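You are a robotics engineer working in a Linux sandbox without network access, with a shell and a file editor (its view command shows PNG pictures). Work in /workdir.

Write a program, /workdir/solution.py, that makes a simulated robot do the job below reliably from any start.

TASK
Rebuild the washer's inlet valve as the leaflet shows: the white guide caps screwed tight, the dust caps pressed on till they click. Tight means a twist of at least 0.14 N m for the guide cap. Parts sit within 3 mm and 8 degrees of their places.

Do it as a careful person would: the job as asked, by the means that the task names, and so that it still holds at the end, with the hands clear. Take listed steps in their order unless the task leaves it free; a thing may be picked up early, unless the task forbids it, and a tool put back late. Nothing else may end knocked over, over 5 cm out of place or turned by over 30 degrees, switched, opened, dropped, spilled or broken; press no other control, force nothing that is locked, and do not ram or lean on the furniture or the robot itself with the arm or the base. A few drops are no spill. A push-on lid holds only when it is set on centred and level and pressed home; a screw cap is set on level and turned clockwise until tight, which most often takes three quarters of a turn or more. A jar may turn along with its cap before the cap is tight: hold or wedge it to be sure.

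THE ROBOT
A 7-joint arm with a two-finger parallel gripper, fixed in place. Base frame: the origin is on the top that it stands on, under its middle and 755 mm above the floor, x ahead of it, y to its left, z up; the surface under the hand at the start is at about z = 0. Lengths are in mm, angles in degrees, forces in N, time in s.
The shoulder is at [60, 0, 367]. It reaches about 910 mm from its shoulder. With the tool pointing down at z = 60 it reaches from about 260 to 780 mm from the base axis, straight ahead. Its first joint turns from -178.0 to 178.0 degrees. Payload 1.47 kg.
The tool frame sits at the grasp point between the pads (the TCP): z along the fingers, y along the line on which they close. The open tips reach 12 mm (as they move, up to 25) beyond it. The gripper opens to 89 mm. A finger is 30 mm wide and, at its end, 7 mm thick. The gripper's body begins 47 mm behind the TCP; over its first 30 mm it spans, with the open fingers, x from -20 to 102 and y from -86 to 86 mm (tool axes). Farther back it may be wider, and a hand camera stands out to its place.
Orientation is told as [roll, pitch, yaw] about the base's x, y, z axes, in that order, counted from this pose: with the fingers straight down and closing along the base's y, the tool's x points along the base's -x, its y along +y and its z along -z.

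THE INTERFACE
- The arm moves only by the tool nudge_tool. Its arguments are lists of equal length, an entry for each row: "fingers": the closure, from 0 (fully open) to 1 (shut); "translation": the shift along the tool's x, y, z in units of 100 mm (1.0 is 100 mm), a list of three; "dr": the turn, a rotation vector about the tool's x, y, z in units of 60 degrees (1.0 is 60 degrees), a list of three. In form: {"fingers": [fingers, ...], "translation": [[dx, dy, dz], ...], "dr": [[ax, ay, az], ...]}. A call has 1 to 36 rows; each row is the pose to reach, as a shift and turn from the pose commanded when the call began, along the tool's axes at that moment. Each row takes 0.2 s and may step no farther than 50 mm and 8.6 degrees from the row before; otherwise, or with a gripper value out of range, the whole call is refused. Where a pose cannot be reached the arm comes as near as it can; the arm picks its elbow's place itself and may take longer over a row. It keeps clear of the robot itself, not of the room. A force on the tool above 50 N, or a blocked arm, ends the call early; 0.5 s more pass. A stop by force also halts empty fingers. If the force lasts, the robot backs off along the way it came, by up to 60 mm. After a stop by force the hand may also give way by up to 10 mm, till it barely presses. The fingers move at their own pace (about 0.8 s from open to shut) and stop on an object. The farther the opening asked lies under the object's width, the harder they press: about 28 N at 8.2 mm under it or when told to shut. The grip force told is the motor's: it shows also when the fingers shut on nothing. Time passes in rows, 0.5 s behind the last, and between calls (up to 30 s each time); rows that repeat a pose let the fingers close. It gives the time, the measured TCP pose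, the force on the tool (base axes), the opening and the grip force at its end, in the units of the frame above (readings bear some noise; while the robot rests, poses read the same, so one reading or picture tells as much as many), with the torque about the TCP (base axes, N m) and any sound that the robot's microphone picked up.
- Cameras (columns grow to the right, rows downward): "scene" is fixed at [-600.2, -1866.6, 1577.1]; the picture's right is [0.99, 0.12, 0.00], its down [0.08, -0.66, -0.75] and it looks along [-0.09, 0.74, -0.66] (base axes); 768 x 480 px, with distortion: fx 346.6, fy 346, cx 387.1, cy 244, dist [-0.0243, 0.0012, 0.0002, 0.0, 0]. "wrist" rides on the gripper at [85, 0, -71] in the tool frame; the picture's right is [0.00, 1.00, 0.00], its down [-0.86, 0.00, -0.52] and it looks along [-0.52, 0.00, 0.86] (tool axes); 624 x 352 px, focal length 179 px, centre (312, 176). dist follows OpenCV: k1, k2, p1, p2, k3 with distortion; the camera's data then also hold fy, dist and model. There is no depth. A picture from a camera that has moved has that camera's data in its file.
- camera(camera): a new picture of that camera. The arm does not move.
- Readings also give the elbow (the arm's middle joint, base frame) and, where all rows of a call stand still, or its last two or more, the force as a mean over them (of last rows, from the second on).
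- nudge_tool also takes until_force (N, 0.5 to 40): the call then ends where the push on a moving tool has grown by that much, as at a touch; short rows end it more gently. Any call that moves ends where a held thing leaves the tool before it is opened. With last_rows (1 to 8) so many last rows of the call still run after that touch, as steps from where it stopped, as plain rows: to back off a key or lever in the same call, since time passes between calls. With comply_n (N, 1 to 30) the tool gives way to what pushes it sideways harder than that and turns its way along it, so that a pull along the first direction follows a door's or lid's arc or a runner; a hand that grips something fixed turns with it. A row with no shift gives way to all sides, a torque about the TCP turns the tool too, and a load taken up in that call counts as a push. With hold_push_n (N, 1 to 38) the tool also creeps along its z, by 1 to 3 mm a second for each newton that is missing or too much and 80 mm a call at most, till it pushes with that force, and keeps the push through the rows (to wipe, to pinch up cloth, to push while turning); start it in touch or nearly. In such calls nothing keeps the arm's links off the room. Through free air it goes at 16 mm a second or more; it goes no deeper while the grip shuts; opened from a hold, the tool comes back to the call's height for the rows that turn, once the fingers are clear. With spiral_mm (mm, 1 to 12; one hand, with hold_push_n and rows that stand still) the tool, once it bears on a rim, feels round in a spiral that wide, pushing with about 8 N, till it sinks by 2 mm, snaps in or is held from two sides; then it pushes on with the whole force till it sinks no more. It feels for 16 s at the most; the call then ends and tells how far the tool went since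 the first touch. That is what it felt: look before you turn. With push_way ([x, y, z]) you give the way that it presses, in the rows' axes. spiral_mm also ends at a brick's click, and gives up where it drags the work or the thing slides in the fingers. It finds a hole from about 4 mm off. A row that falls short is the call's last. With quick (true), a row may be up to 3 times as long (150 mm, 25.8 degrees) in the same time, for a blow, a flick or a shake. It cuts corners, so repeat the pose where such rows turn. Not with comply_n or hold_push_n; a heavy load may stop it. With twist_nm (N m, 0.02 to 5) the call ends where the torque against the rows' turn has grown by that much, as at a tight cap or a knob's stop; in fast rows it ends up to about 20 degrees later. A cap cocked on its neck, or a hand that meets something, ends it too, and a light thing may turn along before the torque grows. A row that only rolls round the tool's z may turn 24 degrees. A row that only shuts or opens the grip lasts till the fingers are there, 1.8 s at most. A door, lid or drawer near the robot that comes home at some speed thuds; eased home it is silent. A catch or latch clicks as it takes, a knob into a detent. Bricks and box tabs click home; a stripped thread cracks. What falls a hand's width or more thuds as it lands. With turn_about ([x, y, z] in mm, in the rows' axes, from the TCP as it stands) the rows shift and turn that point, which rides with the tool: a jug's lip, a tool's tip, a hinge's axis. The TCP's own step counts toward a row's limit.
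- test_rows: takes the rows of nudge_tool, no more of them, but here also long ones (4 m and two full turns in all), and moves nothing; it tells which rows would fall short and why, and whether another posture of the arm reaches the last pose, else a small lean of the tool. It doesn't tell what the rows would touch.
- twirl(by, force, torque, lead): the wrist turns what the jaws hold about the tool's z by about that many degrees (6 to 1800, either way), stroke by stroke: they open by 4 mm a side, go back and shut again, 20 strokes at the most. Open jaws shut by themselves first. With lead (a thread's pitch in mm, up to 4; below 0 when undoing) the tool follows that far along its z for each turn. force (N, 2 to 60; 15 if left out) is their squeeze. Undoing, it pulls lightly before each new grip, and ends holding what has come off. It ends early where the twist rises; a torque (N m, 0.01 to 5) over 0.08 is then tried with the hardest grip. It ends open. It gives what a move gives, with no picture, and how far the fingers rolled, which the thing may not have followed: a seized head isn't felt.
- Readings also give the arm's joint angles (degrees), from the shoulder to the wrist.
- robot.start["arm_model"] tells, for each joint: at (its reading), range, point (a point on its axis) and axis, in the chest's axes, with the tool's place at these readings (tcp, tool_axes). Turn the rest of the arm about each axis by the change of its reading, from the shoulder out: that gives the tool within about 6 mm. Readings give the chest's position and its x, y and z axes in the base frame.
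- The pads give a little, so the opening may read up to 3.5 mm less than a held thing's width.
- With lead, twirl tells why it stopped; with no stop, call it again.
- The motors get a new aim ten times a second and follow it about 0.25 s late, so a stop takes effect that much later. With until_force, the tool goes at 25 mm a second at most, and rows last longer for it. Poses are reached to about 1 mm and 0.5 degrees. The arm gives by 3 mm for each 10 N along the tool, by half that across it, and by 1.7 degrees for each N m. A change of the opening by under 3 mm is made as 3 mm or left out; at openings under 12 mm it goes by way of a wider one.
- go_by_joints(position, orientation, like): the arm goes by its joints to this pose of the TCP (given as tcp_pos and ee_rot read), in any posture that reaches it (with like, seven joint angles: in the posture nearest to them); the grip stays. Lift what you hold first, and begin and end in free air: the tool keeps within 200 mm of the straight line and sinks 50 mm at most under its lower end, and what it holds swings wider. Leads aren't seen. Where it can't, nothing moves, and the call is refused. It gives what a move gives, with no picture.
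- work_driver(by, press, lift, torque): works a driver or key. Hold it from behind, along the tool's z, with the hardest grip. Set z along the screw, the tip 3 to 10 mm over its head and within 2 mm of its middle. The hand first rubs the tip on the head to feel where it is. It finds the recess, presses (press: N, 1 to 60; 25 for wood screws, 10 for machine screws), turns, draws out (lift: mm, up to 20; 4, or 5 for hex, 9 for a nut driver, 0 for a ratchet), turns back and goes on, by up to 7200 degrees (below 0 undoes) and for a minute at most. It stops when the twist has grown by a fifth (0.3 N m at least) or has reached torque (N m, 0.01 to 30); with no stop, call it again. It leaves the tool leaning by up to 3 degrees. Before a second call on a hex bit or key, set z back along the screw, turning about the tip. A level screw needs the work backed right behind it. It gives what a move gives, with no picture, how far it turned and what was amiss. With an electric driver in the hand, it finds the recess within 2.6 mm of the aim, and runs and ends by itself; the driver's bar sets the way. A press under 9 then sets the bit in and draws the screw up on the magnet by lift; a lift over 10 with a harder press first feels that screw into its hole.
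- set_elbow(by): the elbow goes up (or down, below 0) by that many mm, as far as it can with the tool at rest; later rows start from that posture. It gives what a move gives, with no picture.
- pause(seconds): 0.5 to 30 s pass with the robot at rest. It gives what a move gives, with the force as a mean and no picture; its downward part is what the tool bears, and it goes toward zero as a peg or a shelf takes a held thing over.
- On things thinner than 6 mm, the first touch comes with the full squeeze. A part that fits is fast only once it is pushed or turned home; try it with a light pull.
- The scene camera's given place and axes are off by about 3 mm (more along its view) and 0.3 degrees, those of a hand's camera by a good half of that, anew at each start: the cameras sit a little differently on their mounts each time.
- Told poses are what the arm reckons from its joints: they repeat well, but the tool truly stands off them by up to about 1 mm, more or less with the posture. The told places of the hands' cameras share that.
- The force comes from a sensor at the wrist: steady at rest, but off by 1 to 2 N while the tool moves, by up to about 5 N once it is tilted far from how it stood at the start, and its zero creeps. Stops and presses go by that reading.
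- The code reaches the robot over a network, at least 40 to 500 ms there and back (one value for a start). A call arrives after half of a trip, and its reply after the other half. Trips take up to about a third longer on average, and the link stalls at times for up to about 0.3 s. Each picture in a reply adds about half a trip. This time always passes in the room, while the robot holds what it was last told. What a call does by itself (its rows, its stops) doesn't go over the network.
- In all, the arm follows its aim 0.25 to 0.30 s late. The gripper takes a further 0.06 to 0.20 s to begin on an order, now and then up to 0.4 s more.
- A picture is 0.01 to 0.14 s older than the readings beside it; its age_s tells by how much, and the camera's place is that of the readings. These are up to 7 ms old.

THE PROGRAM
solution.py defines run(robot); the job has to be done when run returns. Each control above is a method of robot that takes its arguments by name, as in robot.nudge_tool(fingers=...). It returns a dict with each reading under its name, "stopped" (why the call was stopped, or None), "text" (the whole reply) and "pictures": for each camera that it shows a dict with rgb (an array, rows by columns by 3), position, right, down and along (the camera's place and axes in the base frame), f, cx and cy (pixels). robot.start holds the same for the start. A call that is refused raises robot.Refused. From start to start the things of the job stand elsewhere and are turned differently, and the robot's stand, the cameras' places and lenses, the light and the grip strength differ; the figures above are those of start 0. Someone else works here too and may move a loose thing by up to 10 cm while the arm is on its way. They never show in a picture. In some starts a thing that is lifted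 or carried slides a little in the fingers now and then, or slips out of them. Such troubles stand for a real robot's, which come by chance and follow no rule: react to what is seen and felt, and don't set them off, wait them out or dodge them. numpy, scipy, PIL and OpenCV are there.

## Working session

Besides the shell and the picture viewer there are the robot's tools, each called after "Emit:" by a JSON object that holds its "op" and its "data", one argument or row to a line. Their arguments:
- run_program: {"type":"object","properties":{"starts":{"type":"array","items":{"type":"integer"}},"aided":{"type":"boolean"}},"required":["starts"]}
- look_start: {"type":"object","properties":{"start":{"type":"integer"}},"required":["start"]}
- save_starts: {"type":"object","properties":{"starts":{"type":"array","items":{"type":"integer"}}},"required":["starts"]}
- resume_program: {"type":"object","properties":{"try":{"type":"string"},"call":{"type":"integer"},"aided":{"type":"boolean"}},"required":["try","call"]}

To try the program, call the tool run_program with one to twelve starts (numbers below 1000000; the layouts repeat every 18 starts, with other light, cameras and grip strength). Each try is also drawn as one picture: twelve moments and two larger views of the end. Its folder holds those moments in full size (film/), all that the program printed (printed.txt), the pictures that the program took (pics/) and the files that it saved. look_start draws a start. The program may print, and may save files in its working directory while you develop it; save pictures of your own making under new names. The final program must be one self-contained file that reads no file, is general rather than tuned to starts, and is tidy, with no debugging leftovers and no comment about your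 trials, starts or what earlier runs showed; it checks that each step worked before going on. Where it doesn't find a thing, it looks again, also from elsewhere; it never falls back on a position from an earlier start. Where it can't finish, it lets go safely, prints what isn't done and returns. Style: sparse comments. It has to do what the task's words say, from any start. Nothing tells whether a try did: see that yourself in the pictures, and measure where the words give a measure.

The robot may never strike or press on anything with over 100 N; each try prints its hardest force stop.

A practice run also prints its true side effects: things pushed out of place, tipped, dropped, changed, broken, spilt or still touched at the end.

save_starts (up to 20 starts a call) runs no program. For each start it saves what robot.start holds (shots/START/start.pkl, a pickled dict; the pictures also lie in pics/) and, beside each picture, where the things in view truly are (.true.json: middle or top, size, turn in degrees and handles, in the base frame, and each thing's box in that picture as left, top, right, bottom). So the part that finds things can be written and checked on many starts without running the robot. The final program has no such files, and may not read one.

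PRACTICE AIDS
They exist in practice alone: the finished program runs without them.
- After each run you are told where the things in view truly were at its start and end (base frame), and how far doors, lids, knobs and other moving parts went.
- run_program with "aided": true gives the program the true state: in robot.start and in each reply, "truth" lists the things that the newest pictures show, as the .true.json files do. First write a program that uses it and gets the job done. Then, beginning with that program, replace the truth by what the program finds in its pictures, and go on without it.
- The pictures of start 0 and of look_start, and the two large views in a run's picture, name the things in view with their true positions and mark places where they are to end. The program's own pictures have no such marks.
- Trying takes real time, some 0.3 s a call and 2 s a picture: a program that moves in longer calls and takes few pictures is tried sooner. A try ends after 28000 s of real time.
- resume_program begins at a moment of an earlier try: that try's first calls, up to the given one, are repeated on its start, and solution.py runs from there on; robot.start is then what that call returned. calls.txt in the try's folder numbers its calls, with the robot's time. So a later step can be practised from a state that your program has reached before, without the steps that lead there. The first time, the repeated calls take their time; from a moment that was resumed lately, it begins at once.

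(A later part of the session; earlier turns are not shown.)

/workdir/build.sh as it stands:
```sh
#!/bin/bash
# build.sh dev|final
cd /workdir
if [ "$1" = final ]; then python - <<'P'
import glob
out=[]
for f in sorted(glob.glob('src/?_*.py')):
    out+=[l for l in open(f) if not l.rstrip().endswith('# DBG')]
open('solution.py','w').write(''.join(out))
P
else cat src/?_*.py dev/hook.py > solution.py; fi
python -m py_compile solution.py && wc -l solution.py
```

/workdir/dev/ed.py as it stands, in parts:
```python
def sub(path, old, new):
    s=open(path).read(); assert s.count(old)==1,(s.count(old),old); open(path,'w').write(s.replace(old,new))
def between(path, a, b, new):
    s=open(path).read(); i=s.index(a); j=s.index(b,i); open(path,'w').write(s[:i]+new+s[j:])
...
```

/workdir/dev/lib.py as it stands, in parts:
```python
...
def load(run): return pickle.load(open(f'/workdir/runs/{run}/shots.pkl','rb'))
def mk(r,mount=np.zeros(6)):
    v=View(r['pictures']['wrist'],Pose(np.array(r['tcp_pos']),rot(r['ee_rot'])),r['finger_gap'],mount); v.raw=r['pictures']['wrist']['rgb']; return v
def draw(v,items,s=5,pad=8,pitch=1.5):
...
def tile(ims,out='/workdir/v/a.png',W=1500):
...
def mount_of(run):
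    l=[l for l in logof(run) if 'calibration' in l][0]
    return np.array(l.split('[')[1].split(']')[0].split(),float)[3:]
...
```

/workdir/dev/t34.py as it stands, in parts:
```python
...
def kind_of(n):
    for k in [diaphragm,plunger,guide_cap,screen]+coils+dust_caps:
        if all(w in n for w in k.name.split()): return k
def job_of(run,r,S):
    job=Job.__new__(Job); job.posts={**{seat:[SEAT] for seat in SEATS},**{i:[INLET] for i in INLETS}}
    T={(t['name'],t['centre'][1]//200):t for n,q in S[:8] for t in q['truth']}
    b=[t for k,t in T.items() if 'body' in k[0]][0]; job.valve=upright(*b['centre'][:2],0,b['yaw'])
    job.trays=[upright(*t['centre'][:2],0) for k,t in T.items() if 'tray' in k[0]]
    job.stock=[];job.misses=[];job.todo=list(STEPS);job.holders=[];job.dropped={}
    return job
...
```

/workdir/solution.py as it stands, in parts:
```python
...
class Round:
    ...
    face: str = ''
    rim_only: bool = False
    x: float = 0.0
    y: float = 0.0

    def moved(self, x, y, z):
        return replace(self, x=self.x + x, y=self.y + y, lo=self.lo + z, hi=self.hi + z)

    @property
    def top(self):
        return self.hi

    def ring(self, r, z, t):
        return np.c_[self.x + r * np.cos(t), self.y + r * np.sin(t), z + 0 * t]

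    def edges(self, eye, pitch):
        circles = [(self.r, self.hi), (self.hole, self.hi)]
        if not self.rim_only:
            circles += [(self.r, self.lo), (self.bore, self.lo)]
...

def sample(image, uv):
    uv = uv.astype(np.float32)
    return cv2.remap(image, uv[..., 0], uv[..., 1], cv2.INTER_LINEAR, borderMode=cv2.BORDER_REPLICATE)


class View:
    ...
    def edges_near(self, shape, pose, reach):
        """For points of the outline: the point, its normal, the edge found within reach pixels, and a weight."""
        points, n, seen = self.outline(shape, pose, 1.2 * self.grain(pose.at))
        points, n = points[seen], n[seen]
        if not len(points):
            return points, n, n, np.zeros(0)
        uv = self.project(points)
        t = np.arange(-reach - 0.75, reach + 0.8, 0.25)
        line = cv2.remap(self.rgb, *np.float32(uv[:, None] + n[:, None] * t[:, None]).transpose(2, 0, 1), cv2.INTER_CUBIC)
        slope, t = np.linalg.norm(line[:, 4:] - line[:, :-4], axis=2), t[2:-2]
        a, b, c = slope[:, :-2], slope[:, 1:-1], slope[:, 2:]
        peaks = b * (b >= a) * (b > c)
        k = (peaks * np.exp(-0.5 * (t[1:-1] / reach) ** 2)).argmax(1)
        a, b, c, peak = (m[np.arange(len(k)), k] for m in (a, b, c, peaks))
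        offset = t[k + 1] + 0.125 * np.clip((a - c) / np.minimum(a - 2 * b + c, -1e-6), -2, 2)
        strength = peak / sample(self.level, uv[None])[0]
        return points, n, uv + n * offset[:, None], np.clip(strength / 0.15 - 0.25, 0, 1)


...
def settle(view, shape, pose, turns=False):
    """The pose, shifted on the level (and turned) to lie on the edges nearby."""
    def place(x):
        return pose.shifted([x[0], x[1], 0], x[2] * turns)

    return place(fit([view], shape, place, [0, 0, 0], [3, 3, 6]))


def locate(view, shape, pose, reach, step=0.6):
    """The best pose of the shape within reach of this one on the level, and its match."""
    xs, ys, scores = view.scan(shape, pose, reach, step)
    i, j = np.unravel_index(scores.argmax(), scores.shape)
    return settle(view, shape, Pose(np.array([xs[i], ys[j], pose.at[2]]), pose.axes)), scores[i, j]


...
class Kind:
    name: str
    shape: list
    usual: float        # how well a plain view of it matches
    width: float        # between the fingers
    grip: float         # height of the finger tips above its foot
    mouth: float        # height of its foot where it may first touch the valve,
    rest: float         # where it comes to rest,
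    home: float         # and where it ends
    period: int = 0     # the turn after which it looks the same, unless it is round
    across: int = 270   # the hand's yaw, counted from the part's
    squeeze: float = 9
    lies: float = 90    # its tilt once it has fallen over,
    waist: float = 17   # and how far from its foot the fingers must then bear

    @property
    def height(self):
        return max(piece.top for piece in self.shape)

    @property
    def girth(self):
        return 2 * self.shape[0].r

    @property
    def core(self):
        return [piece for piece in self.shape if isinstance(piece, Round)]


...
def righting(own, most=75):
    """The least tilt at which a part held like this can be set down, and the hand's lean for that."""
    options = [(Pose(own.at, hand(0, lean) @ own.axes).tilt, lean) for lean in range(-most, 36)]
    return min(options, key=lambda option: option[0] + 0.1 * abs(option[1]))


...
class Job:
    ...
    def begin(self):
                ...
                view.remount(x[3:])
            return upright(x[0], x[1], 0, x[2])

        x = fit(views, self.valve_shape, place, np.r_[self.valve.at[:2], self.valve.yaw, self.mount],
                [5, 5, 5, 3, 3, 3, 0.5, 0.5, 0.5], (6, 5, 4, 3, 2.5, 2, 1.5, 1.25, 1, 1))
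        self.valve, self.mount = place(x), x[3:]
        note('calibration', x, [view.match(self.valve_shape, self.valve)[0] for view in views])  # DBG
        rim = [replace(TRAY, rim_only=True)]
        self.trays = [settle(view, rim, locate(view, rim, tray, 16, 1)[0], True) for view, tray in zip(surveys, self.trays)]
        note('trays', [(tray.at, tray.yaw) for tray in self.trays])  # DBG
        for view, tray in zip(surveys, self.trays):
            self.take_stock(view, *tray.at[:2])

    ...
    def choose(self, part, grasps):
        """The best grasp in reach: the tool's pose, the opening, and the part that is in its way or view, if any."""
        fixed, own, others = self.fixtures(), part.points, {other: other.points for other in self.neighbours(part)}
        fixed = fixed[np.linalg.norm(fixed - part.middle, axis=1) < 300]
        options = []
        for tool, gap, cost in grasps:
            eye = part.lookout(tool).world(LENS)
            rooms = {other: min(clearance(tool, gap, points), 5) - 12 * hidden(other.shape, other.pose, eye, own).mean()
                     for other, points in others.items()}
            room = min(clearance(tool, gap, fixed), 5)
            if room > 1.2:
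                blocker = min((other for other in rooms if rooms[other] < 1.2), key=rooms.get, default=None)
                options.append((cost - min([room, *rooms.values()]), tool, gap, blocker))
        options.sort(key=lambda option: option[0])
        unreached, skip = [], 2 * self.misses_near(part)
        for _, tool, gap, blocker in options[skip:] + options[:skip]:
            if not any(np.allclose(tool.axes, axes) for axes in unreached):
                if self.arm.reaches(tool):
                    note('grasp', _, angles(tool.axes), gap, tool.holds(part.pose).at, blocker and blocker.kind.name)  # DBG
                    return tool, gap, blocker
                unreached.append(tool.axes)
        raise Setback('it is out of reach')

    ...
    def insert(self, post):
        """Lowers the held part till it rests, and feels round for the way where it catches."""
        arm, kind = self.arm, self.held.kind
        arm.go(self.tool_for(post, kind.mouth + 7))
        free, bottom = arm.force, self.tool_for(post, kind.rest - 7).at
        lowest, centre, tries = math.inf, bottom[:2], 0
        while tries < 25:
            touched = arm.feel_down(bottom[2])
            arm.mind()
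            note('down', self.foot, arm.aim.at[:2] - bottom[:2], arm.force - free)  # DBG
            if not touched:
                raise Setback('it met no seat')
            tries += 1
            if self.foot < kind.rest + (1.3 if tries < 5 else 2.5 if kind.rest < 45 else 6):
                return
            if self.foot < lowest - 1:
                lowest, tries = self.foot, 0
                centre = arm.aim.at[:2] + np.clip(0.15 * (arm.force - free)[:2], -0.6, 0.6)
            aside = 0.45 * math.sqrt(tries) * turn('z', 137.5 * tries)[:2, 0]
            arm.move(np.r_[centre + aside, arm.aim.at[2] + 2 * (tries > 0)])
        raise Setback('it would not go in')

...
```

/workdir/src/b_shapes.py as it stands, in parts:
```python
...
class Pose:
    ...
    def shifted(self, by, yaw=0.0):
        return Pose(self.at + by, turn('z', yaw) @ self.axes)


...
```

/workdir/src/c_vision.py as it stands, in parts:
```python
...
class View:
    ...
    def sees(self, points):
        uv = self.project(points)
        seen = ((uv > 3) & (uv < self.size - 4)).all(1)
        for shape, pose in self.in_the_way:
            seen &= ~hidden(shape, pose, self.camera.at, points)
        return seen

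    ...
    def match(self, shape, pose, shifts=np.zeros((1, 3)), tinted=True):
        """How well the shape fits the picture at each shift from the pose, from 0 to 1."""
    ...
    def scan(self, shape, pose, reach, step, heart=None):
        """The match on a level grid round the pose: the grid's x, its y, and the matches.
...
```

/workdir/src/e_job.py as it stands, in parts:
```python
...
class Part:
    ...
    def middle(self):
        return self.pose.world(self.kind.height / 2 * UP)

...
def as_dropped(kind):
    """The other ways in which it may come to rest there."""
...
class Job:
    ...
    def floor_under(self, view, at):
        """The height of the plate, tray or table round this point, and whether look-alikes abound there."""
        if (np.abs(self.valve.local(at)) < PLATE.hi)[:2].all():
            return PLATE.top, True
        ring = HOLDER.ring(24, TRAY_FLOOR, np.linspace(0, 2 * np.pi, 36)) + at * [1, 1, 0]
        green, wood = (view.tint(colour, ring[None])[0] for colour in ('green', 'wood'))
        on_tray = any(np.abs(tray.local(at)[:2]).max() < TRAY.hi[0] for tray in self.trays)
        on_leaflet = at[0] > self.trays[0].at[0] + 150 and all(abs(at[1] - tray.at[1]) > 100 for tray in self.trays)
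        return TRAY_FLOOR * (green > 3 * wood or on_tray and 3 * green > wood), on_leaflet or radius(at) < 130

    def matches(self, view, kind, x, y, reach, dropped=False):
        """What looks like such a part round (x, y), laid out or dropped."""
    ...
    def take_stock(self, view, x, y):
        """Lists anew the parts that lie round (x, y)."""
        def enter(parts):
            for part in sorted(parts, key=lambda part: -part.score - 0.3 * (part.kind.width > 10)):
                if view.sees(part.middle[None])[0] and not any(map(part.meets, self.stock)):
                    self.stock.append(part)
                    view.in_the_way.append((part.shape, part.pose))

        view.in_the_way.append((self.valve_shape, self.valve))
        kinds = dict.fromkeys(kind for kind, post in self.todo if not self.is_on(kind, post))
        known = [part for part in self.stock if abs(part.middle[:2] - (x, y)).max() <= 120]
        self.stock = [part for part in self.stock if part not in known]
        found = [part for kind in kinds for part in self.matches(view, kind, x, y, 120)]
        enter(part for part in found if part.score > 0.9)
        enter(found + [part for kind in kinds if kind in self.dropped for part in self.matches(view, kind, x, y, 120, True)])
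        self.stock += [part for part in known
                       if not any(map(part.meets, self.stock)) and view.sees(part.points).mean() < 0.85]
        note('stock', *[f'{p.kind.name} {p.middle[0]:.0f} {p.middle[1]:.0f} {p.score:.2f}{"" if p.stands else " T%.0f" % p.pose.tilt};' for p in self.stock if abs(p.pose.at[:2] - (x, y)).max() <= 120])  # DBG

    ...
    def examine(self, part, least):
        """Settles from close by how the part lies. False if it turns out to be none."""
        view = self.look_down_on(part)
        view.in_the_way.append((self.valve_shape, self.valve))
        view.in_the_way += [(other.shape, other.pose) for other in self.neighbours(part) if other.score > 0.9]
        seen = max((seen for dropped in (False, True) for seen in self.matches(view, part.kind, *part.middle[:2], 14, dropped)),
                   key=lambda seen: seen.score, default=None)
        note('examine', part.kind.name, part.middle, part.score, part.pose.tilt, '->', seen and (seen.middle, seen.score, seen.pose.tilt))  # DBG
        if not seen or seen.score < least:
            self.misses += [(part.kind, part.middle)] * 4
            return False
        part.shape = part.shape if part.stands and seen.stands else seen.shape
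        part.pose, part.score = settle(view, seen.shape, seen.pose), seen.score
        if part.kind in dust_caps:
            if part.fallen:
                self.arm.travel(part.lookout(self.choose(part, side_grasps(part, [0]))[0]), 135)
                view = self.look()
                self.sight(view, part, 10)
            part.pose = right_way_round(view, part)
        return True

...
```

```bash
cd /workdir && cat dev/hook.py dev/drop.py dev/ed.py dev/f.sh dev/t34.py dev/t35.py dev/lib.py; ls runs | tail -30
```

```text
import pickle, traceback
_run = run
LOG = []


def _fmt(a):
    if isinstance(a, (float, np.floating)): return '%.2f' % a
    if isinstance(a, (np.ndarray, list, tuple)): return '[' + ' '.join(_fmt(b) for b in a) + ']'
    return str(a)


def note(*a):
    LOG.append('#%d ' % Spy.calls + ' '.join(map(_fmt, a)))


class Spy:
    calls = 0
    def __init__(s, robot):
        s.r = robot; s.start = robot.start; s.Refused = robot.Refused; s.shots = []; s.last = robot.start; s.prev = {}
    def __getattr__(s, name):
        def call(**kw):
            Spy.calls += 1
            r = getattr(s.r, name)(**kw)
            if name == 'test_rows': return r
            for t in r['text'].split('\n'):
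                if t.startswith(('stopped', 'heard')) and 'changed by as much' not in t and 'torque grew' not in t or 'short' in t: note('>>', t[:200], s.last['tcp_pos'], r.get('tcp_pos'))
            if name == 'camera':
                s.shots.append((Spy.calls, dict({k: v for k, v in s.last.items() if k != 'truth'}, pictures=r['pictures'], truth=r.get('truth'))))
                p = np.array(s.last['tcp_pos'])
                if r.get('truth'):
                    T = [t for t in r['truth'] if any(k in t['name'] for k in ('coil', 'cap', 'screen', 'plunger', 'diaph'))]
                    t = min(T, key=lambda t: norm(np.array(t['centre']) - p + [0, 0, 20]), default=None)
                    b = [(t['centre'][:2], t['yaw']) for t in r['truth'] if 'body' in t['name']]
                    odd = [(t['name'], t['centre'], t['yaw'], t['tilt']) for t in T if t['tilt'] > 2 or t['foot_top_z'][0] < 4]
                    note('   pic t%.0f' % s.last['clock'], p, 'gap', s.last['finger_gap'], 'J', [round(j) for j in s.last['joint angles']], t and (t['name'], t['centre'], t['yaw'], t['tilt'], t['foot_top_z'][0]), b, 'ODD' * bool(odd), odd or '')
            else:
                s.last = r
            return r
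        return call


def run(robot):
    spy = Spy(robot)
    try:
        _run(spy)
    except Exception:
        note(traceback.format_exc()); print(traceback.format_exc()[-700:])
    finally:
        pickle.dump(spy.shots, open('shots.pkl', 'wb'))
        open('log.txt', 'w').write('\n'.join(LOG) + '\n')
        print('t', spy.last['clock'], 'calls', Spy.calls, [l[:70] for l in LOG if any(k in l for k in ('SETB', 'STUCK', 'SLID', 'SITS', 'ALIGN', 'ASIDE'))][:6])


def _drop_test(robot):
    job = Job(robot); arm = job.arm
    job.begin()
    rng = np.random.default_rng(int(abs(job.valve.at[0] * 977)))
    kinds = KINDS(rng); res = []
    for kind in kinds:
        note('=====', kind.name)
        job.dropped = {kind: job.valve.at}; job.misses = []
        try:
            part = job.find(kind); job.pick(part, job.valve.at)
            if not part.stands: note('SETBACK first taken as leaning')
        except (Setback, Stuck) as e:
            note('SETBACK first', e); job.back_off()
            if job.held: job.set_down(job.taken_from)
            continue
        others = [p.middle for p in job.stock if p.kind is kind and p.stands and p.score > 0.6]
        job.misses_near = lambda p, f=Job.misses_near: f(job, p) + 4 * any(p.kind is kind and norm(p.middle[:2] - o[:2]) < 14 for o in others)
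        to = arm.aim.at + (job.valve.at - arm.aim.at) * rng.uniform(0, 0.45)
        at = outward(to, 120, 640)
        arm.travel(Pose(at, hand(180 + rng.uniform(-60, 60), rng.uniform(-45, -30) if norm(at) > 450 else rng.uniform(25, 35))), 120)
        arm.move(arm.aim.at + np.r_[rng.uniform(-10, 10, 2), 0], gap=60, step=15, rest=3)
        arm.move(rest=6)
        job.back_off()
        out = 'never'
        for n in range(7):
            try:
                if job.held: job.put_aside()
                part = job.find(kind)
                note('FOUND', part.middle, part.pose.axes[:, 2], part.score)
                job.pick(part, job.valve.at)
                if part.stands:
                    job.look(); job.set_down(job.taken_from); job.stock.append(part); out = n; break
                job.look(); job.put_aside()
            except Setback as e:
                note('SETBACK', e); job.back_off()
            except Stuck as e:
                note('STUCK', e); job.back_off(); out = 'stuck'; break
        del job.misses_near
        res.append((kind.name, out))
    job.withdraw()
    print(res)


KINDS = lambda rng: [plunger, dust_caps[rng.integers(2)], diaphragm, screen, [guide_cap, coils[rng.integers(3)]][rng.integers(2)]]
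_run = _drop_test
def sub(path, old, new):
    s=open(path).read(); assert s.count(old)==1,(s.count(old),old); open(path,'w').write(s.replace(old,new))
def between(path, a, b, new):
    s=open(path).read(); i=s.index(a); j=s.index(b,i); open(path,'w').write(s[:i]+new+s[j:])
H,B,V,A,J=('/workdir/src/'+n+'.py' for n in ('a_head','b_shapes','c_vision','d_arm','e_job'))
f(){ grep -E "=====|FOUND|near|grasp|SETB|STUCK|ASIDE|>>|ODD|examine|mouth|trays|${4:-zzz}" runs/$1/log.txt | sed -E 's/pic t[0-9]+ .*ODD/ODD/' | awk -v a=$2 -v b=$3 '{n=substr($1,2)+0; k=$0; sub(/^#[0-9]+ +/,"",k); if(n<a||n>b) next; if (k ~ /^ODD/) {if (!(k in seen)) print; seen[k]=1} else print}' | sed -E 's/\.00//g; s/; the commanded pose is now the measured one//' | cut -c1-200; }
# offline: survey + examine scores of fallen parts
exec(open('/workdir/dev/lib.py').read())
for f in ('d_arm','e_job'): exec(compile(open(f'/workdir/src/{f}.py').read(),f,'exec'))
def note(*a): pass
def kind_of(n):
    for k in [diaphragm,plunger,guide_cap,screen]+coils+dust_caps:
        if all(w in n for w in k.name.split()): return k
def job_of(run,r,S):
    job=Job.__new__(Job); job.posts={**{seat:[SEAT] for seat in SEATS},**{i:[INLET] for i in INLETS}}
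    T={(t['name'],t['centre'][1]//200):t for n,q in S[:8] for t in q['truth']}
    b=[t for k,t in T.items() if 'body' in k[0]][0]; job.valve=upright(*b['centre'][:2],0,b['yaw'])
    job.trays=[upright(*t['centre'][:2],0) for k,t in T.items() if 'tray' in k[0]]
    job.stock=[];job.misses=[];job.todo=list(STEPS);job.holders=[];job.dropped={}
    return job
if __name__=='__main__':
  for run in sys.argv[1:]:
    S=load(run); m=mount_of(run); done={}
    for n,r in S:
        if abs(r['tcp_pos'][2]-150)>3 or r['finger_gap']<80: continue
        x,y=r['tcp_pos'][0]-20,r['tcp_pos'][1]
        F=[t for t in r['truth'] if kind_of(t['name']) and t['tilt']>10 and abs(np.array(t['centre'][:2])-(x,y)).max()<118]
        F=[t for t in F if done.setdefault((t['name'],t['centre'][0]//9,t['centre'][1]//9,x//50,y//50),n)==n]
        if not F: continue
        job=job_of(run,r,S); job.dropped={kind_of(t['name']):0 for t in F}; t0=time.time()
        job.take_stock(mk(r,m),x,y); out=[]
        for t in F:
            c=[p for p in job.stock if norm(p.middle-t['centre'])<18]
            out.append(f"{t['name'][:9]} T{t['tilt']} -> "+(f"{c[0].kind.name} {c[0].score:.2f} T{c[0].pose.tilt:.0f} e{norm(c[0].middle-t['centre']):.0f}" if c else 'MISSED'))
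        junk=[f'{p.kind.name} {p.score:.2f} {p.middle[:2].round()}' for p in job.stock if p.kind in job.dropped and not any(norm(p.middle-t['centre'])<18 and kind_of(t['name']) is p.kind for t in r['truth'])]
        print(run[-7:],n,'%.0fs'%(time.time()-t0),out,'JUNK' if junk else '',junk[:3] or '')
exec(open('/workdir/dev/t34.py').read().split("if __name__")[0])
ims=[]
for run,n,word in (('013_start29',107,'red dust'),('015_start38',80,'red dust'),('015_start38',228,'red dust'),('015_start37',234,'blue dust'),('015_start40',187,'screen'),('015_start40',634,'guide'),('015_start37',1016,'guide'),('015_start37',155,'plunger'),('015_start38',568,'yellow')):
    S=load(run); r=dict(S)[n]; v=mk(r,mount_of(run)); job=job_of(run,r,S)
    t=max([t for t in r['truth'] if word in t['name']],key=lambda t:t['tilt']); k=kind_of(t['name'])
    v.in_the_way.append((job.valve_shape,job.valve))
    F=sorted([p for d in (0,1) for p in job.matches(v,k,*t['centre'][:2],14,d)],key=lambda p:-p.score)
    print(run,n,word,t['centre'],t['tilt'],[(round(p.score,2),round(p.pose.tilt),p.middle.round()) for p in F[:3]], v.tint('thing',np.array([[t['centre']]],float)))
    if F:
        p=F[0]; print('   edge only',v.match(p.shape,p.pose,tinted=False),v.match(p.shape,p.pose)); ims.append(draw(v,[(p.shape,p.pose)],260))
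tile(ims,W=1400)
import pickle,sys,glob,time
for f in ('a_head','b_shapes','c_vision'): exec(compile(open(f'/workdir/src/{f}.py').read(),f,'exec'))
np.set_printoptions(precision=2,suppress=True,linewidth=200)
def rot(rpy): return Rotation.from_euler('xyz', rpy, degrees=True).as_matrix() @ DOWN
def load(run): return pickle.load(open(f'/workdir/runs/{run}/shots.pkl','rb'))
def mk(r,mount=np.zeros(6)):
    v=View(r['pictures']['wrist'],Pose(np.array(r['tcp_pos']),rot(r['ee_rot'])),r['finger_gap'],mount); v.raw=r['pictures']['wrist']['rgb']; return v
def draw(v,items,s=5,pad=8,pitch=1.5):
    U=[]
    for shape,pose in items:
        p,n,seen=v.outline(shape,pose,pitch); U.append(v.project(p[seen]))
    A=np.concatenate(U)
    if not len(A): return np.zeros((10,10,3),np.uint8)
    lo=np.maximum(A.min(0)-pad,0).astype(int); hi=np.minimum(A.max(0)+pad+1,[624,352]).astype(int)
    if s>20: s=s/max(hi-lo)
    im=cv2.resize(v.raw[lo[1]:hi[1],lo[0]:hi[0]],None,fx=s,fy=s,interpolation=cv2.INTER_CUBIC)
    for u,c in zip(U,[(255,0,255),(0,255,255),(255,255,0)]*20):
        for p in u:
            q=(p-lo+.5)*s-.5; cv2.circle(im,(int(round(q[0])),int(round(q[1]))),1,c,-1)
    return im[::-1,::-1]
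def tile(ims,out='/workdir/v/a.png',W=1500):
    rows=[];cur=[];w=0
    for i in ims:
        if cur and w+i.shape[1]>W: rows.append(cur);cur=[];w=0
        cur.append(i);w+=i.shape[1]+3
    rows.append(cur)
    H=sum(max(i.shape[0] for i in r)+3 for r in rows); W=max(sum(i.shape[1]+3 for i in r) for r in rows)
    O=np.zeros((H,W,3),np.uint8);y=0
    for r in rows:
        x=0
        for i in r: O[y:y+i.shape[0],x:x+i.shape[1]]=i; x+=i.shape[1]+3
        y+=max(i.shape[0] for i in r)+3
    cv2.imwrite(out,O[...,::-1])
def shape_of(n):
    if 'coil' in n: return coil(n.split()[0])
    if 'dust' in n: return dust_cap(n.split()[0])
    return {'valve diaphragm':DIAPHRAGM,'steel plunger':PLUNGER,'guide cap':GUIDE_CAP,'inlet screen':SCREEN}.get(n)
def tpose(t):
    p=upright(*t['centre'][:2],t['foot_top_z'][0],t['yaw'])
    if 'coil' in t['name']: p.at=p.world([0,-1.6,0]).round()
    return p
RUNS=['007_start2','008_start3','008_start4','008_start7','008_start11']
BARE=[SEAT.moved(*s,0) for s in SEATS]+[INLET.moved(*s,0) for s in INLETS]+[PLATE]
def crop(v,P,half,n=240):
    d=np.array(P,float)-v.camera.at; L=np.linalg.norm(d); d/=L
    r=np.cross(d,[0,0,1]); r/=np.linalg.norm(r); dn=np.cross(d,r)
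    a,b=np.meshgrid(np.linspace(-half,half,n),np.linspace(-half,half,n))
    uv=v.project(np.array(P)+a[...,None]*r+b[...,None]*dn).astype(np.float32)
    return cv2.remap(v.raw,uv[...,0],uv[...,1],cv2.INTER_LANCZOS4)
import re
def logof(run): return open(f'/workdir/runs/{run}/log.txt').read().split('\n')
def mount_of(run):
    l=[l for l in logof(run) if 'calibration' in l][0]
    return np.array(l.split('[')[1].split(']')[0].split(),float)[3:]
def nears(run,word):
    S=dict(load(run))
    for l in logof(run):
        if ' near ' in l and word in l: yield int(l.split()[0][1:]),S,l
def nearest(r,word,xy=None):
    xy=r['tcp_pos'][:2] if xy is None else xy
    return min([t for t in r['truth'] if word in t['name']],key=lambda t:norm(np.array(t['centre'][:2])-xy))
R10=['009_start2','009_start5']+[f'010_start{s}' for s in (2,6,8,9,10,12,13,15,16,17,18)]
010_start6
010_start8
010_start9
011_start2
011_start5
011_start9
012_start19
012_start20
012_start21
012_start22
012_start23
012_start24
012_start25
012_start26
013_start27
013_start28
013_start29
013_start30
014_start19
014_start20
014_start31
014_start32
014_start33
014_start34
014_start35
014_start36
015_start37
015_start38
015_start39
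015_start40
```

```bash
cd /workdir && cat > /tmp/p.py <<'E'
exec(open('/workdir/dev/ed.py').read())
sub(J,"""        seen = max((seen for dropped in (False, True) for seen in self.matches(view, part.kind, *part.middle[:2], 14, dropped)),
                   key=lambda seen: seen.score, default=None)
""","""        found = [seen for fell in (False, True) for seen in self.matches(view, part.kind, *part.middle[:2], 14, fell)]
        seen = max(found, key=lambda seen: seen.score + 0.25 * (seen.fallen and part.fallen), default=None)
""")
E
python /tmp/p.py
cat > dev/t36.py <<'E'
exec(open('/workdir/dev/t34.py').read().split("if __name__")[0])
run,n,word='013_start29',107,'red dust'
S=load(run); r=dict(S)[n]; v=mk(r,mount_of(run)); job=job_of(run,r,S)
t=max([t for t in r['truth'] if word in t['name']],key=lambda t:t['tilt']); k=kind_of(t['name'])
print(t, r['tcp_pos'], [tr.at for tr in job.trays])
print(job.floor_under(v,np.array(t['centre'],float)))
best=[]
for p in as_dropped(k):
    p.pose=p.pose.shifted([*t['centre'][:2],0])
    xs,ys,s=v.scan(p.shape,p.pose,8,1)
    i,j=np.unravel_index(s.argmax(),s.shape)
    best.append((s.max(),Pose(np.r_[xs[i],ys[j],p.pose.at[2]],p.pose.axes)))
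s,p=max(best,key=lambda b:b[0]); print(s,p.at,v.match(k.shape,p,tinted=False), v.sees(np.array([t['centre']],float)))
tile([draw(v,[(k.shape,p)],400,30),v.raw[::-1,::-1]])
E
python dev/t36.py
```

```text
{'name': 'red dust cap', 'centre': [445.0, 115.0, 16.0], 'size': [32.0, 32.0, 39.0], 'yaw': 180.0, 'tilt': 90, 'foot_top_z': [-4.0, 36.0]} [408.1, 94.0, 150.2] [array([290.,  -5.,   0.]), array([ 290., -595.,    0.])]
(0, True)
0.5063409665634536 [447.   95.3  15.8] [0.5] [ True]
```

View /workdir/v/a.png

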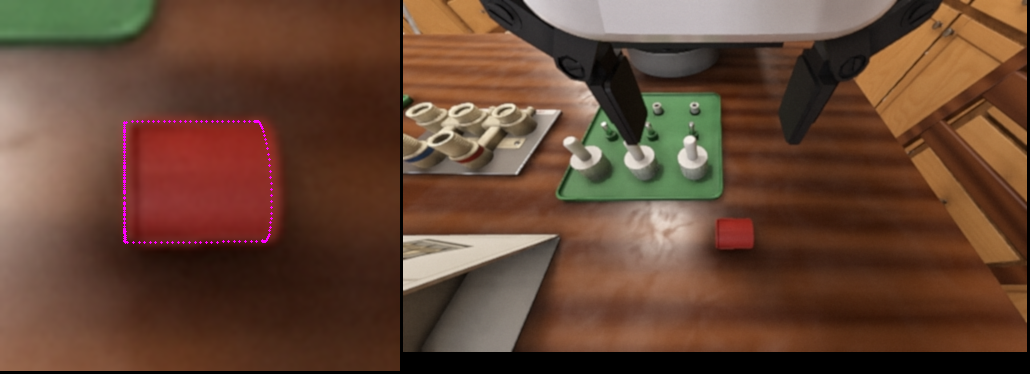

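```bash
cd /workdir && cat > /tmp/p.py <<'E'
exec(open('/workdir/dev/ed.py').read())
sub(J,"""        on_leaflet = at[0] > self.trays[0].at[0] + 150 and all(abs(at[1] - tray.at[1]) > 100 for tray in self.trays)
""","""        xs, ys, _ = zip(*(tray.at for tray in self.trays))
        on_leaflet = at[0] > min(xs) + 140 and min(ys) + 90 < at[1] < max(ys) - 90
""")
E
python /tmp/p.py; python dev/t35.py
```

```text
013_start29 107 red dust [445.0, 115.0, 16.0] 90 [(np.float64(0.68), 90, array([446., 115.,  16.])), (np.float64(0.6), 17, array([449., 114.,  23.]))] [0.99]
   edge only [0.49] [0.48]
015_start38 80 red dust [249.0, -498.0, 21.0] 90 [(np.float64(0.76), 90, array([ 248., -499.,   21.])), (np.float64(0.53), 0, array([ 246., -500.,   24.])), (np.float64(0.52), 17, array([ 247., -500.,   28.]))] [0.98]
   edge only [0.5] [0.47]
015_start38 228 red dust [350.0, -283.0, 16.0] 90 [(np.float64(0.78), 90, array([ 351., -283.,   16.])), (np.float64(0.59), 17, array([ 352., -283.,   23.])), (np.float64(0.57), 0, array([ 347., -284.,   19.]))] [1.]
   edge only [0.59] [0.58]
015_start37 234 blue dust [155.0, -479.0, 21.0] 90 [(np.float64(0.82), 90, array([ 155., -480.,   21.]))] [1.]
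   edge only [0.55] [0.54]
015_start40 187 screen [301.0, -369.0, 7.0] 120 [(np.float64(0.69), 117, array([ 301., -369.,    7.]))] [1.]
   edge only [0.32] [0.31]
015_start40 634 guide [273.0, 23.0, 24.0] 90 [(np.float64(1.04), 90, array([273.,  23.,  24.]))] [1.]
   edge only [0.69] [0.69]
015_start37 1016 guide [226.0, -9.0, 24.0] 90 [(np.float64(1.0), 90, array([226.,  -9.,  24.]))] [1.]
   edge only [0.73] [0.73]
015_start37 155 plunger [225.0, -116.0, 5.0] 90 [(np.float64(1.03), 0, array([ 236., -120.,   14.])), (np.float64(0.96), 0, array([ 217., -114.,   14.])), (np.float64(0.86), 90, array([ 225., -116.,    4.]))] [1.]
   edge only [0.41] [0.41]
015_start38 568 yellow [267.0, -406.0, 20.0] 90 [(np.float64(1.02), 90, array([ 267., -408.,   21.]))] [1.]
   edge only [0.54] [0.54]
```

```bash
cd /workdir && cat > /tmp/p.py <<'E'
exec(open('/workdir/dev/ed.py').read())
between(J,"    usual: float        #","\n    @property\n    def height","""    usual: float            # how well a plain view of it matches
    width: float            # between the fingers
    grip: float             # height of the finger tips above its foot
    mouth: float            # height of its foot where it may first touch the valve,
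    rest: float             # where it comes to rest,
    home: float             # and where it ends
    period: int = 0         # the turn after which it looks the same, unless it is round
    across: int = 270       # the hand's yaw, counted from the part's
    squeeze: float = 9
    lies: tuple = (90,)     # its tilts once it has fallen over,
    waist: float = 17       # and how far from its foot the fingers must then bear
""")
sub(V,"""        line = cv2.remap(self.rgb, *np.float32(uv[:, None] + n[:, None] * t[:, None]).transpose(2, 0, 1), cv2.INTER_CUBIC)
""","""        line = sample(self.rgb, uv[:, None] + n[:, None] * t[:, None], cv2.INTER_CUBIC)
""")
sub(V,"""def sample(image, uv):
    uv = uv.astype(np.float32)
    return cv2.remap(image, uv[..., 0], uv[..., 1], cv2.INTER_LINEAR, borderMode=cv2.BORDER_REPLICATE)""","""def sample(image, uv, method=cv2.INTER_LINEAR):
    uv = uv.astype(np.float32)
    return cv2.remap(image, uv[..., 0], uv[..., 1], method, borderMode=cv2.BORDER_REPLICATE)""")
sub(V,"""        peaks = b * (b >= a) * (b > c)
        k = (peaks * np.exp(-0.5 * (t[1:-1] / reach) ** 2)).argmax(1)
        a, b, c, peak = (m[np.arange(len(k)), k] for m in (a, b, c, peaks))""","""        crests = b * (b >= a) * (b > c)
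        k = (crests * np.exp(-0.5 * (t[1:-1] / reach) ** 2)).argmax(1)
        a, b, c, crest = (m[np.arange(len(k)), k] for m in (a, b, c, crests))""")
sub(V,"strength = peak / sample","strength = crest / sample")
sub(J,"""        self.trays = [settle(view, rim, locate(view, rim, tray, 16, 1)[0], True) for view, tray in zip(surveys, self.trays)]
""","""        self.trays = [settle(view, rim, locate(view, rim, tray, 16, 1)[0], True)
                      for view, tray in zip(surveys, self.trays)]
""")
sub(J,"""        enter(found + [part for kind in kinds if kind in self.dropped for part in self.matches(view, kind, x, y, 120, True)])
""","""        found += [part for kind in kinds if kind in self.dropped for part in self.matches(view, kind, x, y, 120, True)]
        enter(found)
""")
sub(J,"""        options = []
        for spot, yaw, (tilt, lean) in product(spots, range(90, 271, 45), {righting(held.pose, most) for most in (75, 60)}):
""","""        options, leans = [], {righting(held.pose, most) for most in (75, 60)}
        for spot, yaw, (tilt, lean) in product(spots, range(90, 271, 45), leans):
""")
sub(J,"lowest, centre, tries = math.inf, bottom[:2], 0","deepest, centre, tries = math.inf, bottom[:2], 0")
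sub(J,"""            if self.foot < lowest - 1:
                lowest, tries = self.foot, 0""","""            if self.foot < deepest - 1:
                deepest, tries = self.foot, 0""")
E
python /tmp/p.py; ./build.sh final; awk 'length>120{print FILENAME": "FNR}' solution.py; python -m pyflakes solution.py 2>&1 | head; grep -n "note(\|DBG" solution.py
```

```text
1328 solution.py
python3.13: No module named pyflakes
```

Emit:
{"op": "run_program", "data": {
  "starts": [100,101,102,103]
}}

```text
start 100: the program ran to its end; ended at 1447 s after 774 calls; force stops 0; side effects: none; picture: runs/016_start100/film.png
truly, at the start (base frame, mm): inlet valve body middle [232.0, -297.0, 28.0], turned -90.0 degrees; valve diaphragm middle [180.0, 60.0, 13.0], turned -90.0 degrees; steel plunger middle [240.0, 60.0, 20.0], turned -90.0 degrees; red solenoid coil middle [297.0, -595.0, 19.0], turned -90.0 degrees; valve diaphragm middle [180.0, -5.0, 13.0], turned -90.0 degrees; steel plunger middle [240.0, -5.0, 20.0], turned -90.0 degrees; yellow solenoid coil middle [297.0, -660.0, 19.0], turned -90.0 degrees; valve diaphragm middle [180.0, -70.0, 13.0], turned -90.0 degrees; steel plunger middle [240.0, -70.0, 20.0], turned -90.0 degrees; blue solenoid coil middle [297.0, -530.0, 19.0], turned -90.0 degrees; inlet screen middle [235.0, -560.0, 16.0], turned -90.0 degrees; inlet screen middle [235.0, -630.0, 16.0], turned -90.0 degrees; guide cap middle [300.0, 65.0, 35.0], turned -90.0 degrees; guide cap middle [300.0, -5.0, 35.0], turned -90.0 degrees; guide cap middle [300.0, -75.0, 35.0], turned -90.0 degrees; red dust cap middle [178.0, -630.0, 25.0], turned -90.0 degrees
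truly, at the end (base frame, mm): inlet valve body middle [233.0, -297.0, 28.0], turned -90.0 degrees; red solenoid coil middle [215.0, -234.0, 76.0], turned -91.0 degrees; yellow solenoid coil middle [214.0, -297.0, 76.0], turned -90.0 degrees; blue solenoid coil middle [214.0, -361.0, 76.0], turned -90.0 degrees; guide cap middle [212.0, -361.0, 64.0], turned -90.0 degrees; guide cap middle [213.0, -233.0, 64.0], turned -90.0 degrees; guide cap middle [213.0, -297.0, 64.0], turned -91.0 degrees; red dust cap middle [278.0, -261.0, 54.0], turned -91.0 degrees; blue dust cap middle [277.0, -333.0, 54.0], turned -90.0 degrees; inlet valve leaflet middle [490.0, -300.0, 133.0], turned -90.0 degrees; green parts tray middle [240.0, -5.0, 8.0], turned -90.0 degrees; green parts tray middle [240.0, -595.0, 6.0], turned -90.0 degrees
Trying the red coil again: it is not where it was seen.
Trying the red dust cap again: it slipped out of the fingers.
The valve is rebuilt.

start 101: the program ran to its end; ended at 1256 s after 747 calls; force stops 0; side effects: none; picture: runs/016_start101/film.png
truly, at the start (base frame, mm): inlet valve body middle [290.0, -282.0, 28.0], turned -92.0 degrees; red solenoid coil middle [347.0, -595.0, 19.0], turned -90.0 degrees; yellow solenoid coil middle [347.0, -660.0, 19.0], turned -90.0 degrees; blue solenoid coil middle [347.0, -530.0, 19.0], turned -90.0 degrees; guide cap middle [350.0, 65.0, 35.0], turned -90.0 degrees; guide cap middle [350.0, -5.0, 35.0], turned -90.0 degrees; guide cap middle [350.0, -75.0, 35.0], turned -90.0 degrees; red dust cap middle [228.0, -630.0, 25.0], turned -90.0 degrees; blue dust cap middle [228.0, -560.0, 25.0], turned -90.0 degrees; sparkling water jug middle [630.0, 70.0, 65.0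], turned 0.0 degrees; inlet valve leaflet middle [540.0, -300.0, 133.0], turned -90.0 degrees; green parts tray middle [290.0, -5.0, 8.0], turned -90.0 degrees
truly, at the end (base frame, mm): inlet valve body middle [290.0, -282.0, 28.0], turned -92.0 degrees; red solenoid coil middle [273.0, -218.0, 76.0], turned -92.0 degrees; yellow solenoid coil middle [272.0, -281.0, 76.0], turned -92.0 degrees; blue solenoid coil middle [269.0, -346.0, 76.0], turned -92.0 degrees; guide cap middle [268.0, -345.0, 64.0], turned -92.0 degrees; guide cap middle [270.0, -281.0, 64.0], turned -92.0 degrees; guide cap middle [272.0, -217.0, 64.0], turned -108.0 degrees; red dust cap middle [336.0, -248.0, 54.0], turned -92.0 degrees; blue dust cap middle [333.0, -320.0, 54.0], turned -92.0 degrees; inlet valve leaflet middle [540.0, -300.0, 133.0], turned -90.0 degrees; green parts tray middle [290.0, -5.0, 8.0], turned -90.0 degrees; green parts tray middle [290.0, -595.0, 6.0], turned -90.0 degrees
Trying the blue dust cap again: it slipped out of the fingers.
The valve is rebuilt.

start 102: the program ran to its end; ended at 1116 s after 753 calls; force stops 0; side effects: none; picture: runs/016_start102/film.png
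truly, at the start (base frame, mm): inlet valve body middle [294.0, -227.0, 28.0], turned -91.0 degrees; valve diaphragm middle [230.0, 110.0, 13.0], turned -90.0 degrees; steel plunger middle [290.0, 110.0, 20.0], turned -90.0 degrees; red solenoid coil middle [347.0, -545.0, 19.0], turned -90.0 degrees; valve diaphragm middle [230.0, 45.0, 13.0], turned -90.0 degrees; steel plunger middle [290.0, 45.0, 20.0], turned -90.0 degrees; yellow solenoid coil middle [347.0, -610.0, 19.0], turned -90.0 degrees; valve diaphragm middle [230.0, -20.0, 13.0], turned -90.0 degrees; steel plunger middle [290.0, -20.0, 20.0], turned -90.0 degrees; blue solenoid coil middle [347.0, -480.0, 19.0], turned -90.0 degrees; inlet screen middle [285.0, -510.0, 16.0], turned -90.0 degrees; inlet screen middle [285.0, -580.0, 16.0], turned -90.0 degrees; guide cap middle [350.0, 115.0, 35.0], turned -90.0 degrees; guide cap middle [350.0, 45.0, 35.0], turned -90.0 degrees; guide cap middle [350.0, -25.0, 35.0], turned -90.0 degrees; red dust cap middle [228.0, -580.0, 25.0], turned -90.0 degrees
truly, at the end (base frame, mm): inlet valve body middle [293.0, -226.0, 28.0], turned -91.0 degrees; red solenoid coil middle [277.0, -162.0, 76.0], turned -92.0 degrees; yellow solenoid coil middle [275.0, -225.0, 76.0], turned -91.0 degrees; blue solenoid coil middle [273.0, -289.0, 76.0], turned -92.0 degrees; guide cap middle [272.0, -290.0, 64.0], turned -106.0 degrees; guide cap middle [273.0, -226.0, 64.0], turned -91.0 degrees; guide cap middle [274.0, -162.0, 64.0], turned -2.0 degrees; red dust cap middle [339.0, -191.0, 54.0], turned -92.0 degrees; blue dust cap middle [337.0, -263.0, 54.0], turned -92.0 degrees; inlet valve leaflet middle [540.0, -250.0, 133.0], turned -90.0 degrees; green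 parts tray middle [290.0, 45.0, 8.0], turned -90.0 degrees; green parts tray middle [290.0, -545.0, 6.0], turned -90.0 degrees
Trying the blue dust cap again: it slipped out of the fingers.
The valve is rebuilt.

start 103: the program ran to its end; ended at 1180 s after 765 calls; force stops 0; side effects: none; picture: runs/016_start103/film.png
truly, at the start (base frame, mm): inlet valve body middle [244.0, -298.0, 28.0], turned -88.0 degrees; steel plunger middle [240.0, 60.0, 20.0], turned -90.0 degrees; red solenoid coil middle [297.0, -595.0, 19.0], turned -90.0 degrees; yellow solenoid coil middle [297.0, -660.0, 19.0], turned -90.0 degrees; blue solenoid coil middle [297.0, -530.0, 19.0], turned -90.0 degrees; inlet screen middle [235.0, -560.0, 16.0], turned -90.0 degrees; inlet screen middle [235.0, -630.0, 16.0], turned -90.0 degrees; guide cap middle [300.0, 65.0, 35.0], turned -90.0 degrees; guide cap middle [300.0, -5.0, 35.0], turned -90.0 degrees; guide cap middle [300.0, -75.0, 35.0], turned -90.0 degrees; red dust cap middle [178.0, -630.0, 25.0], turned -90.0 degrees; blue dust cap middle [178.0, -560.0, 25.0], turned -90.0 degrees; inlet valve leaflet middle [490.0, -300.0, 133.0], turned -90.0 degrees; sparkling water jug middle [580.0, 70.0, 65.0], turned 0.0 degrees; green parts tray middle [240.0, -5.0, 8.0], turned -90.0 degrees
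truly, at the end (base frame, mm): inlet valve body middle [243.0, -297.0, 28.0], turned -88.0 degrees; red solenoid coil middle [223.0, -233.0, 76.0], turned -89.0 degrees; yellow solenoid coil middle [225.0, -297.0, 76.0], turned -89.0 degrees; blue solenoid coil middle [227.0, -361.0, 76.0], turned -88.0 degrees; guide cap middle [225.0, -361.0, 64.0], turned -103.0 degrees; guide cap middle [223.0, -298.0, 64.0], turned -88.0 degrees; guide cap middle [221.0, -234.0, 64.0], turned -88.0 degrees; red dust cap middle [287.0, -260.0, 54.0], turned -88.0 degrees; blue dust cap middle [289.0, -332.0, 54.0], turned -89.0 degrees; inlet valve leaflet middle [490.0, -300.0, 133.0], turned -90.0 degrees; green parts tray middle [240.0, -5.0, 8.0], turned -90.0 degrees; green parts tray middle [240.0, -595.0, 6.0], turned -90.0 degrees
Trying the screen again: it is not where it was seen.
The valve is rebuilt.
```

```bash
cd /workdir; mkdir -p src_v16 && cp src/*.py src_v16/ && cp solution.py src_v16/solution_final.txt; ls runs/016_start100 | head; tail -95 runs/016_start101/calls.txt | cut -c1-220 | head -60
```

```text
calls.txt
film
film.png
pics
printed.txt
solution.py
653 1108.5 s nudge_tool
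654 1116.4 s nudge_tool
655 1117.9 s nudge_tool
656 1119.2 s nudge_tool
657 1120.5 s nudge_tool
658 1122.2 s nudge_tool
659 1123.5 s nudge_tool
660 1123.7 s camera
661 1126.2 s nudge_tool
662 1127.8 s nudge_tool
663 1132.9 s nudge_tool
664 1134.3 s nudge_tool
665 1135.7 s nudge_tool
666 1137.2 s nudge_tool
667 1138.6 s nudge_tool
668 1140.0 s nudge_tool
669 1141.4 s nudge_tool
670 1142.7 s nudge_tool
671 1143.8 s nudge_tool
672 1145.1 s nudge_tool
673 1146.4 s nudge_tool
674 1146.6 s camera
675 1148.3 s nudge_tool
676 1151.3 s nudge_tool
677 1152.6 s nudge_tool
678 1153.6 s go_by_joints
679 1153.9 s camera
680 1154.9 s test_rows
681 1156.6 s nudge_tool
682 1159.6 s nudge_tool
683 1159.9 s camera
684 1161.5 s nudge_tool
685 1163.7 s nudge_tool
686 1164.0 s camera
687 1166.6 s nudge_tool
688 1168.0 s nudge_tool
689 1169.7 s nudge_tool
690 1172.3 s nudge_tool
691 1173.5 s nudge_tool
692 1173.8 s camera
693 1176.2 s nudge_tool
694 1184.1 s nudge_tool
695 1185.5 s nudge_tool
696 1186.8 s nudge_tool
697 1188.0 s nudge_tool
698 1189.3 s nudge_tool
699 1190.5 s nudge_tool
700 1190.8 s camera
701 1192.7 s nudge_tool
702 1194.3 s nudge_tool
703 1195.7 s nudge_tool
704 1196.8 s nudge_tool
705 1198.5 s nudge_tool
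706 1199.7 s nudge_tool
707 1200.0 s camera
708 1202.5 s nudge_tool
709 1204.1 s nudge_tool
710 1209.1 s nudge_tool
711 1210.5 s nudge_tool
712 1212.0 s nudge_tool
```

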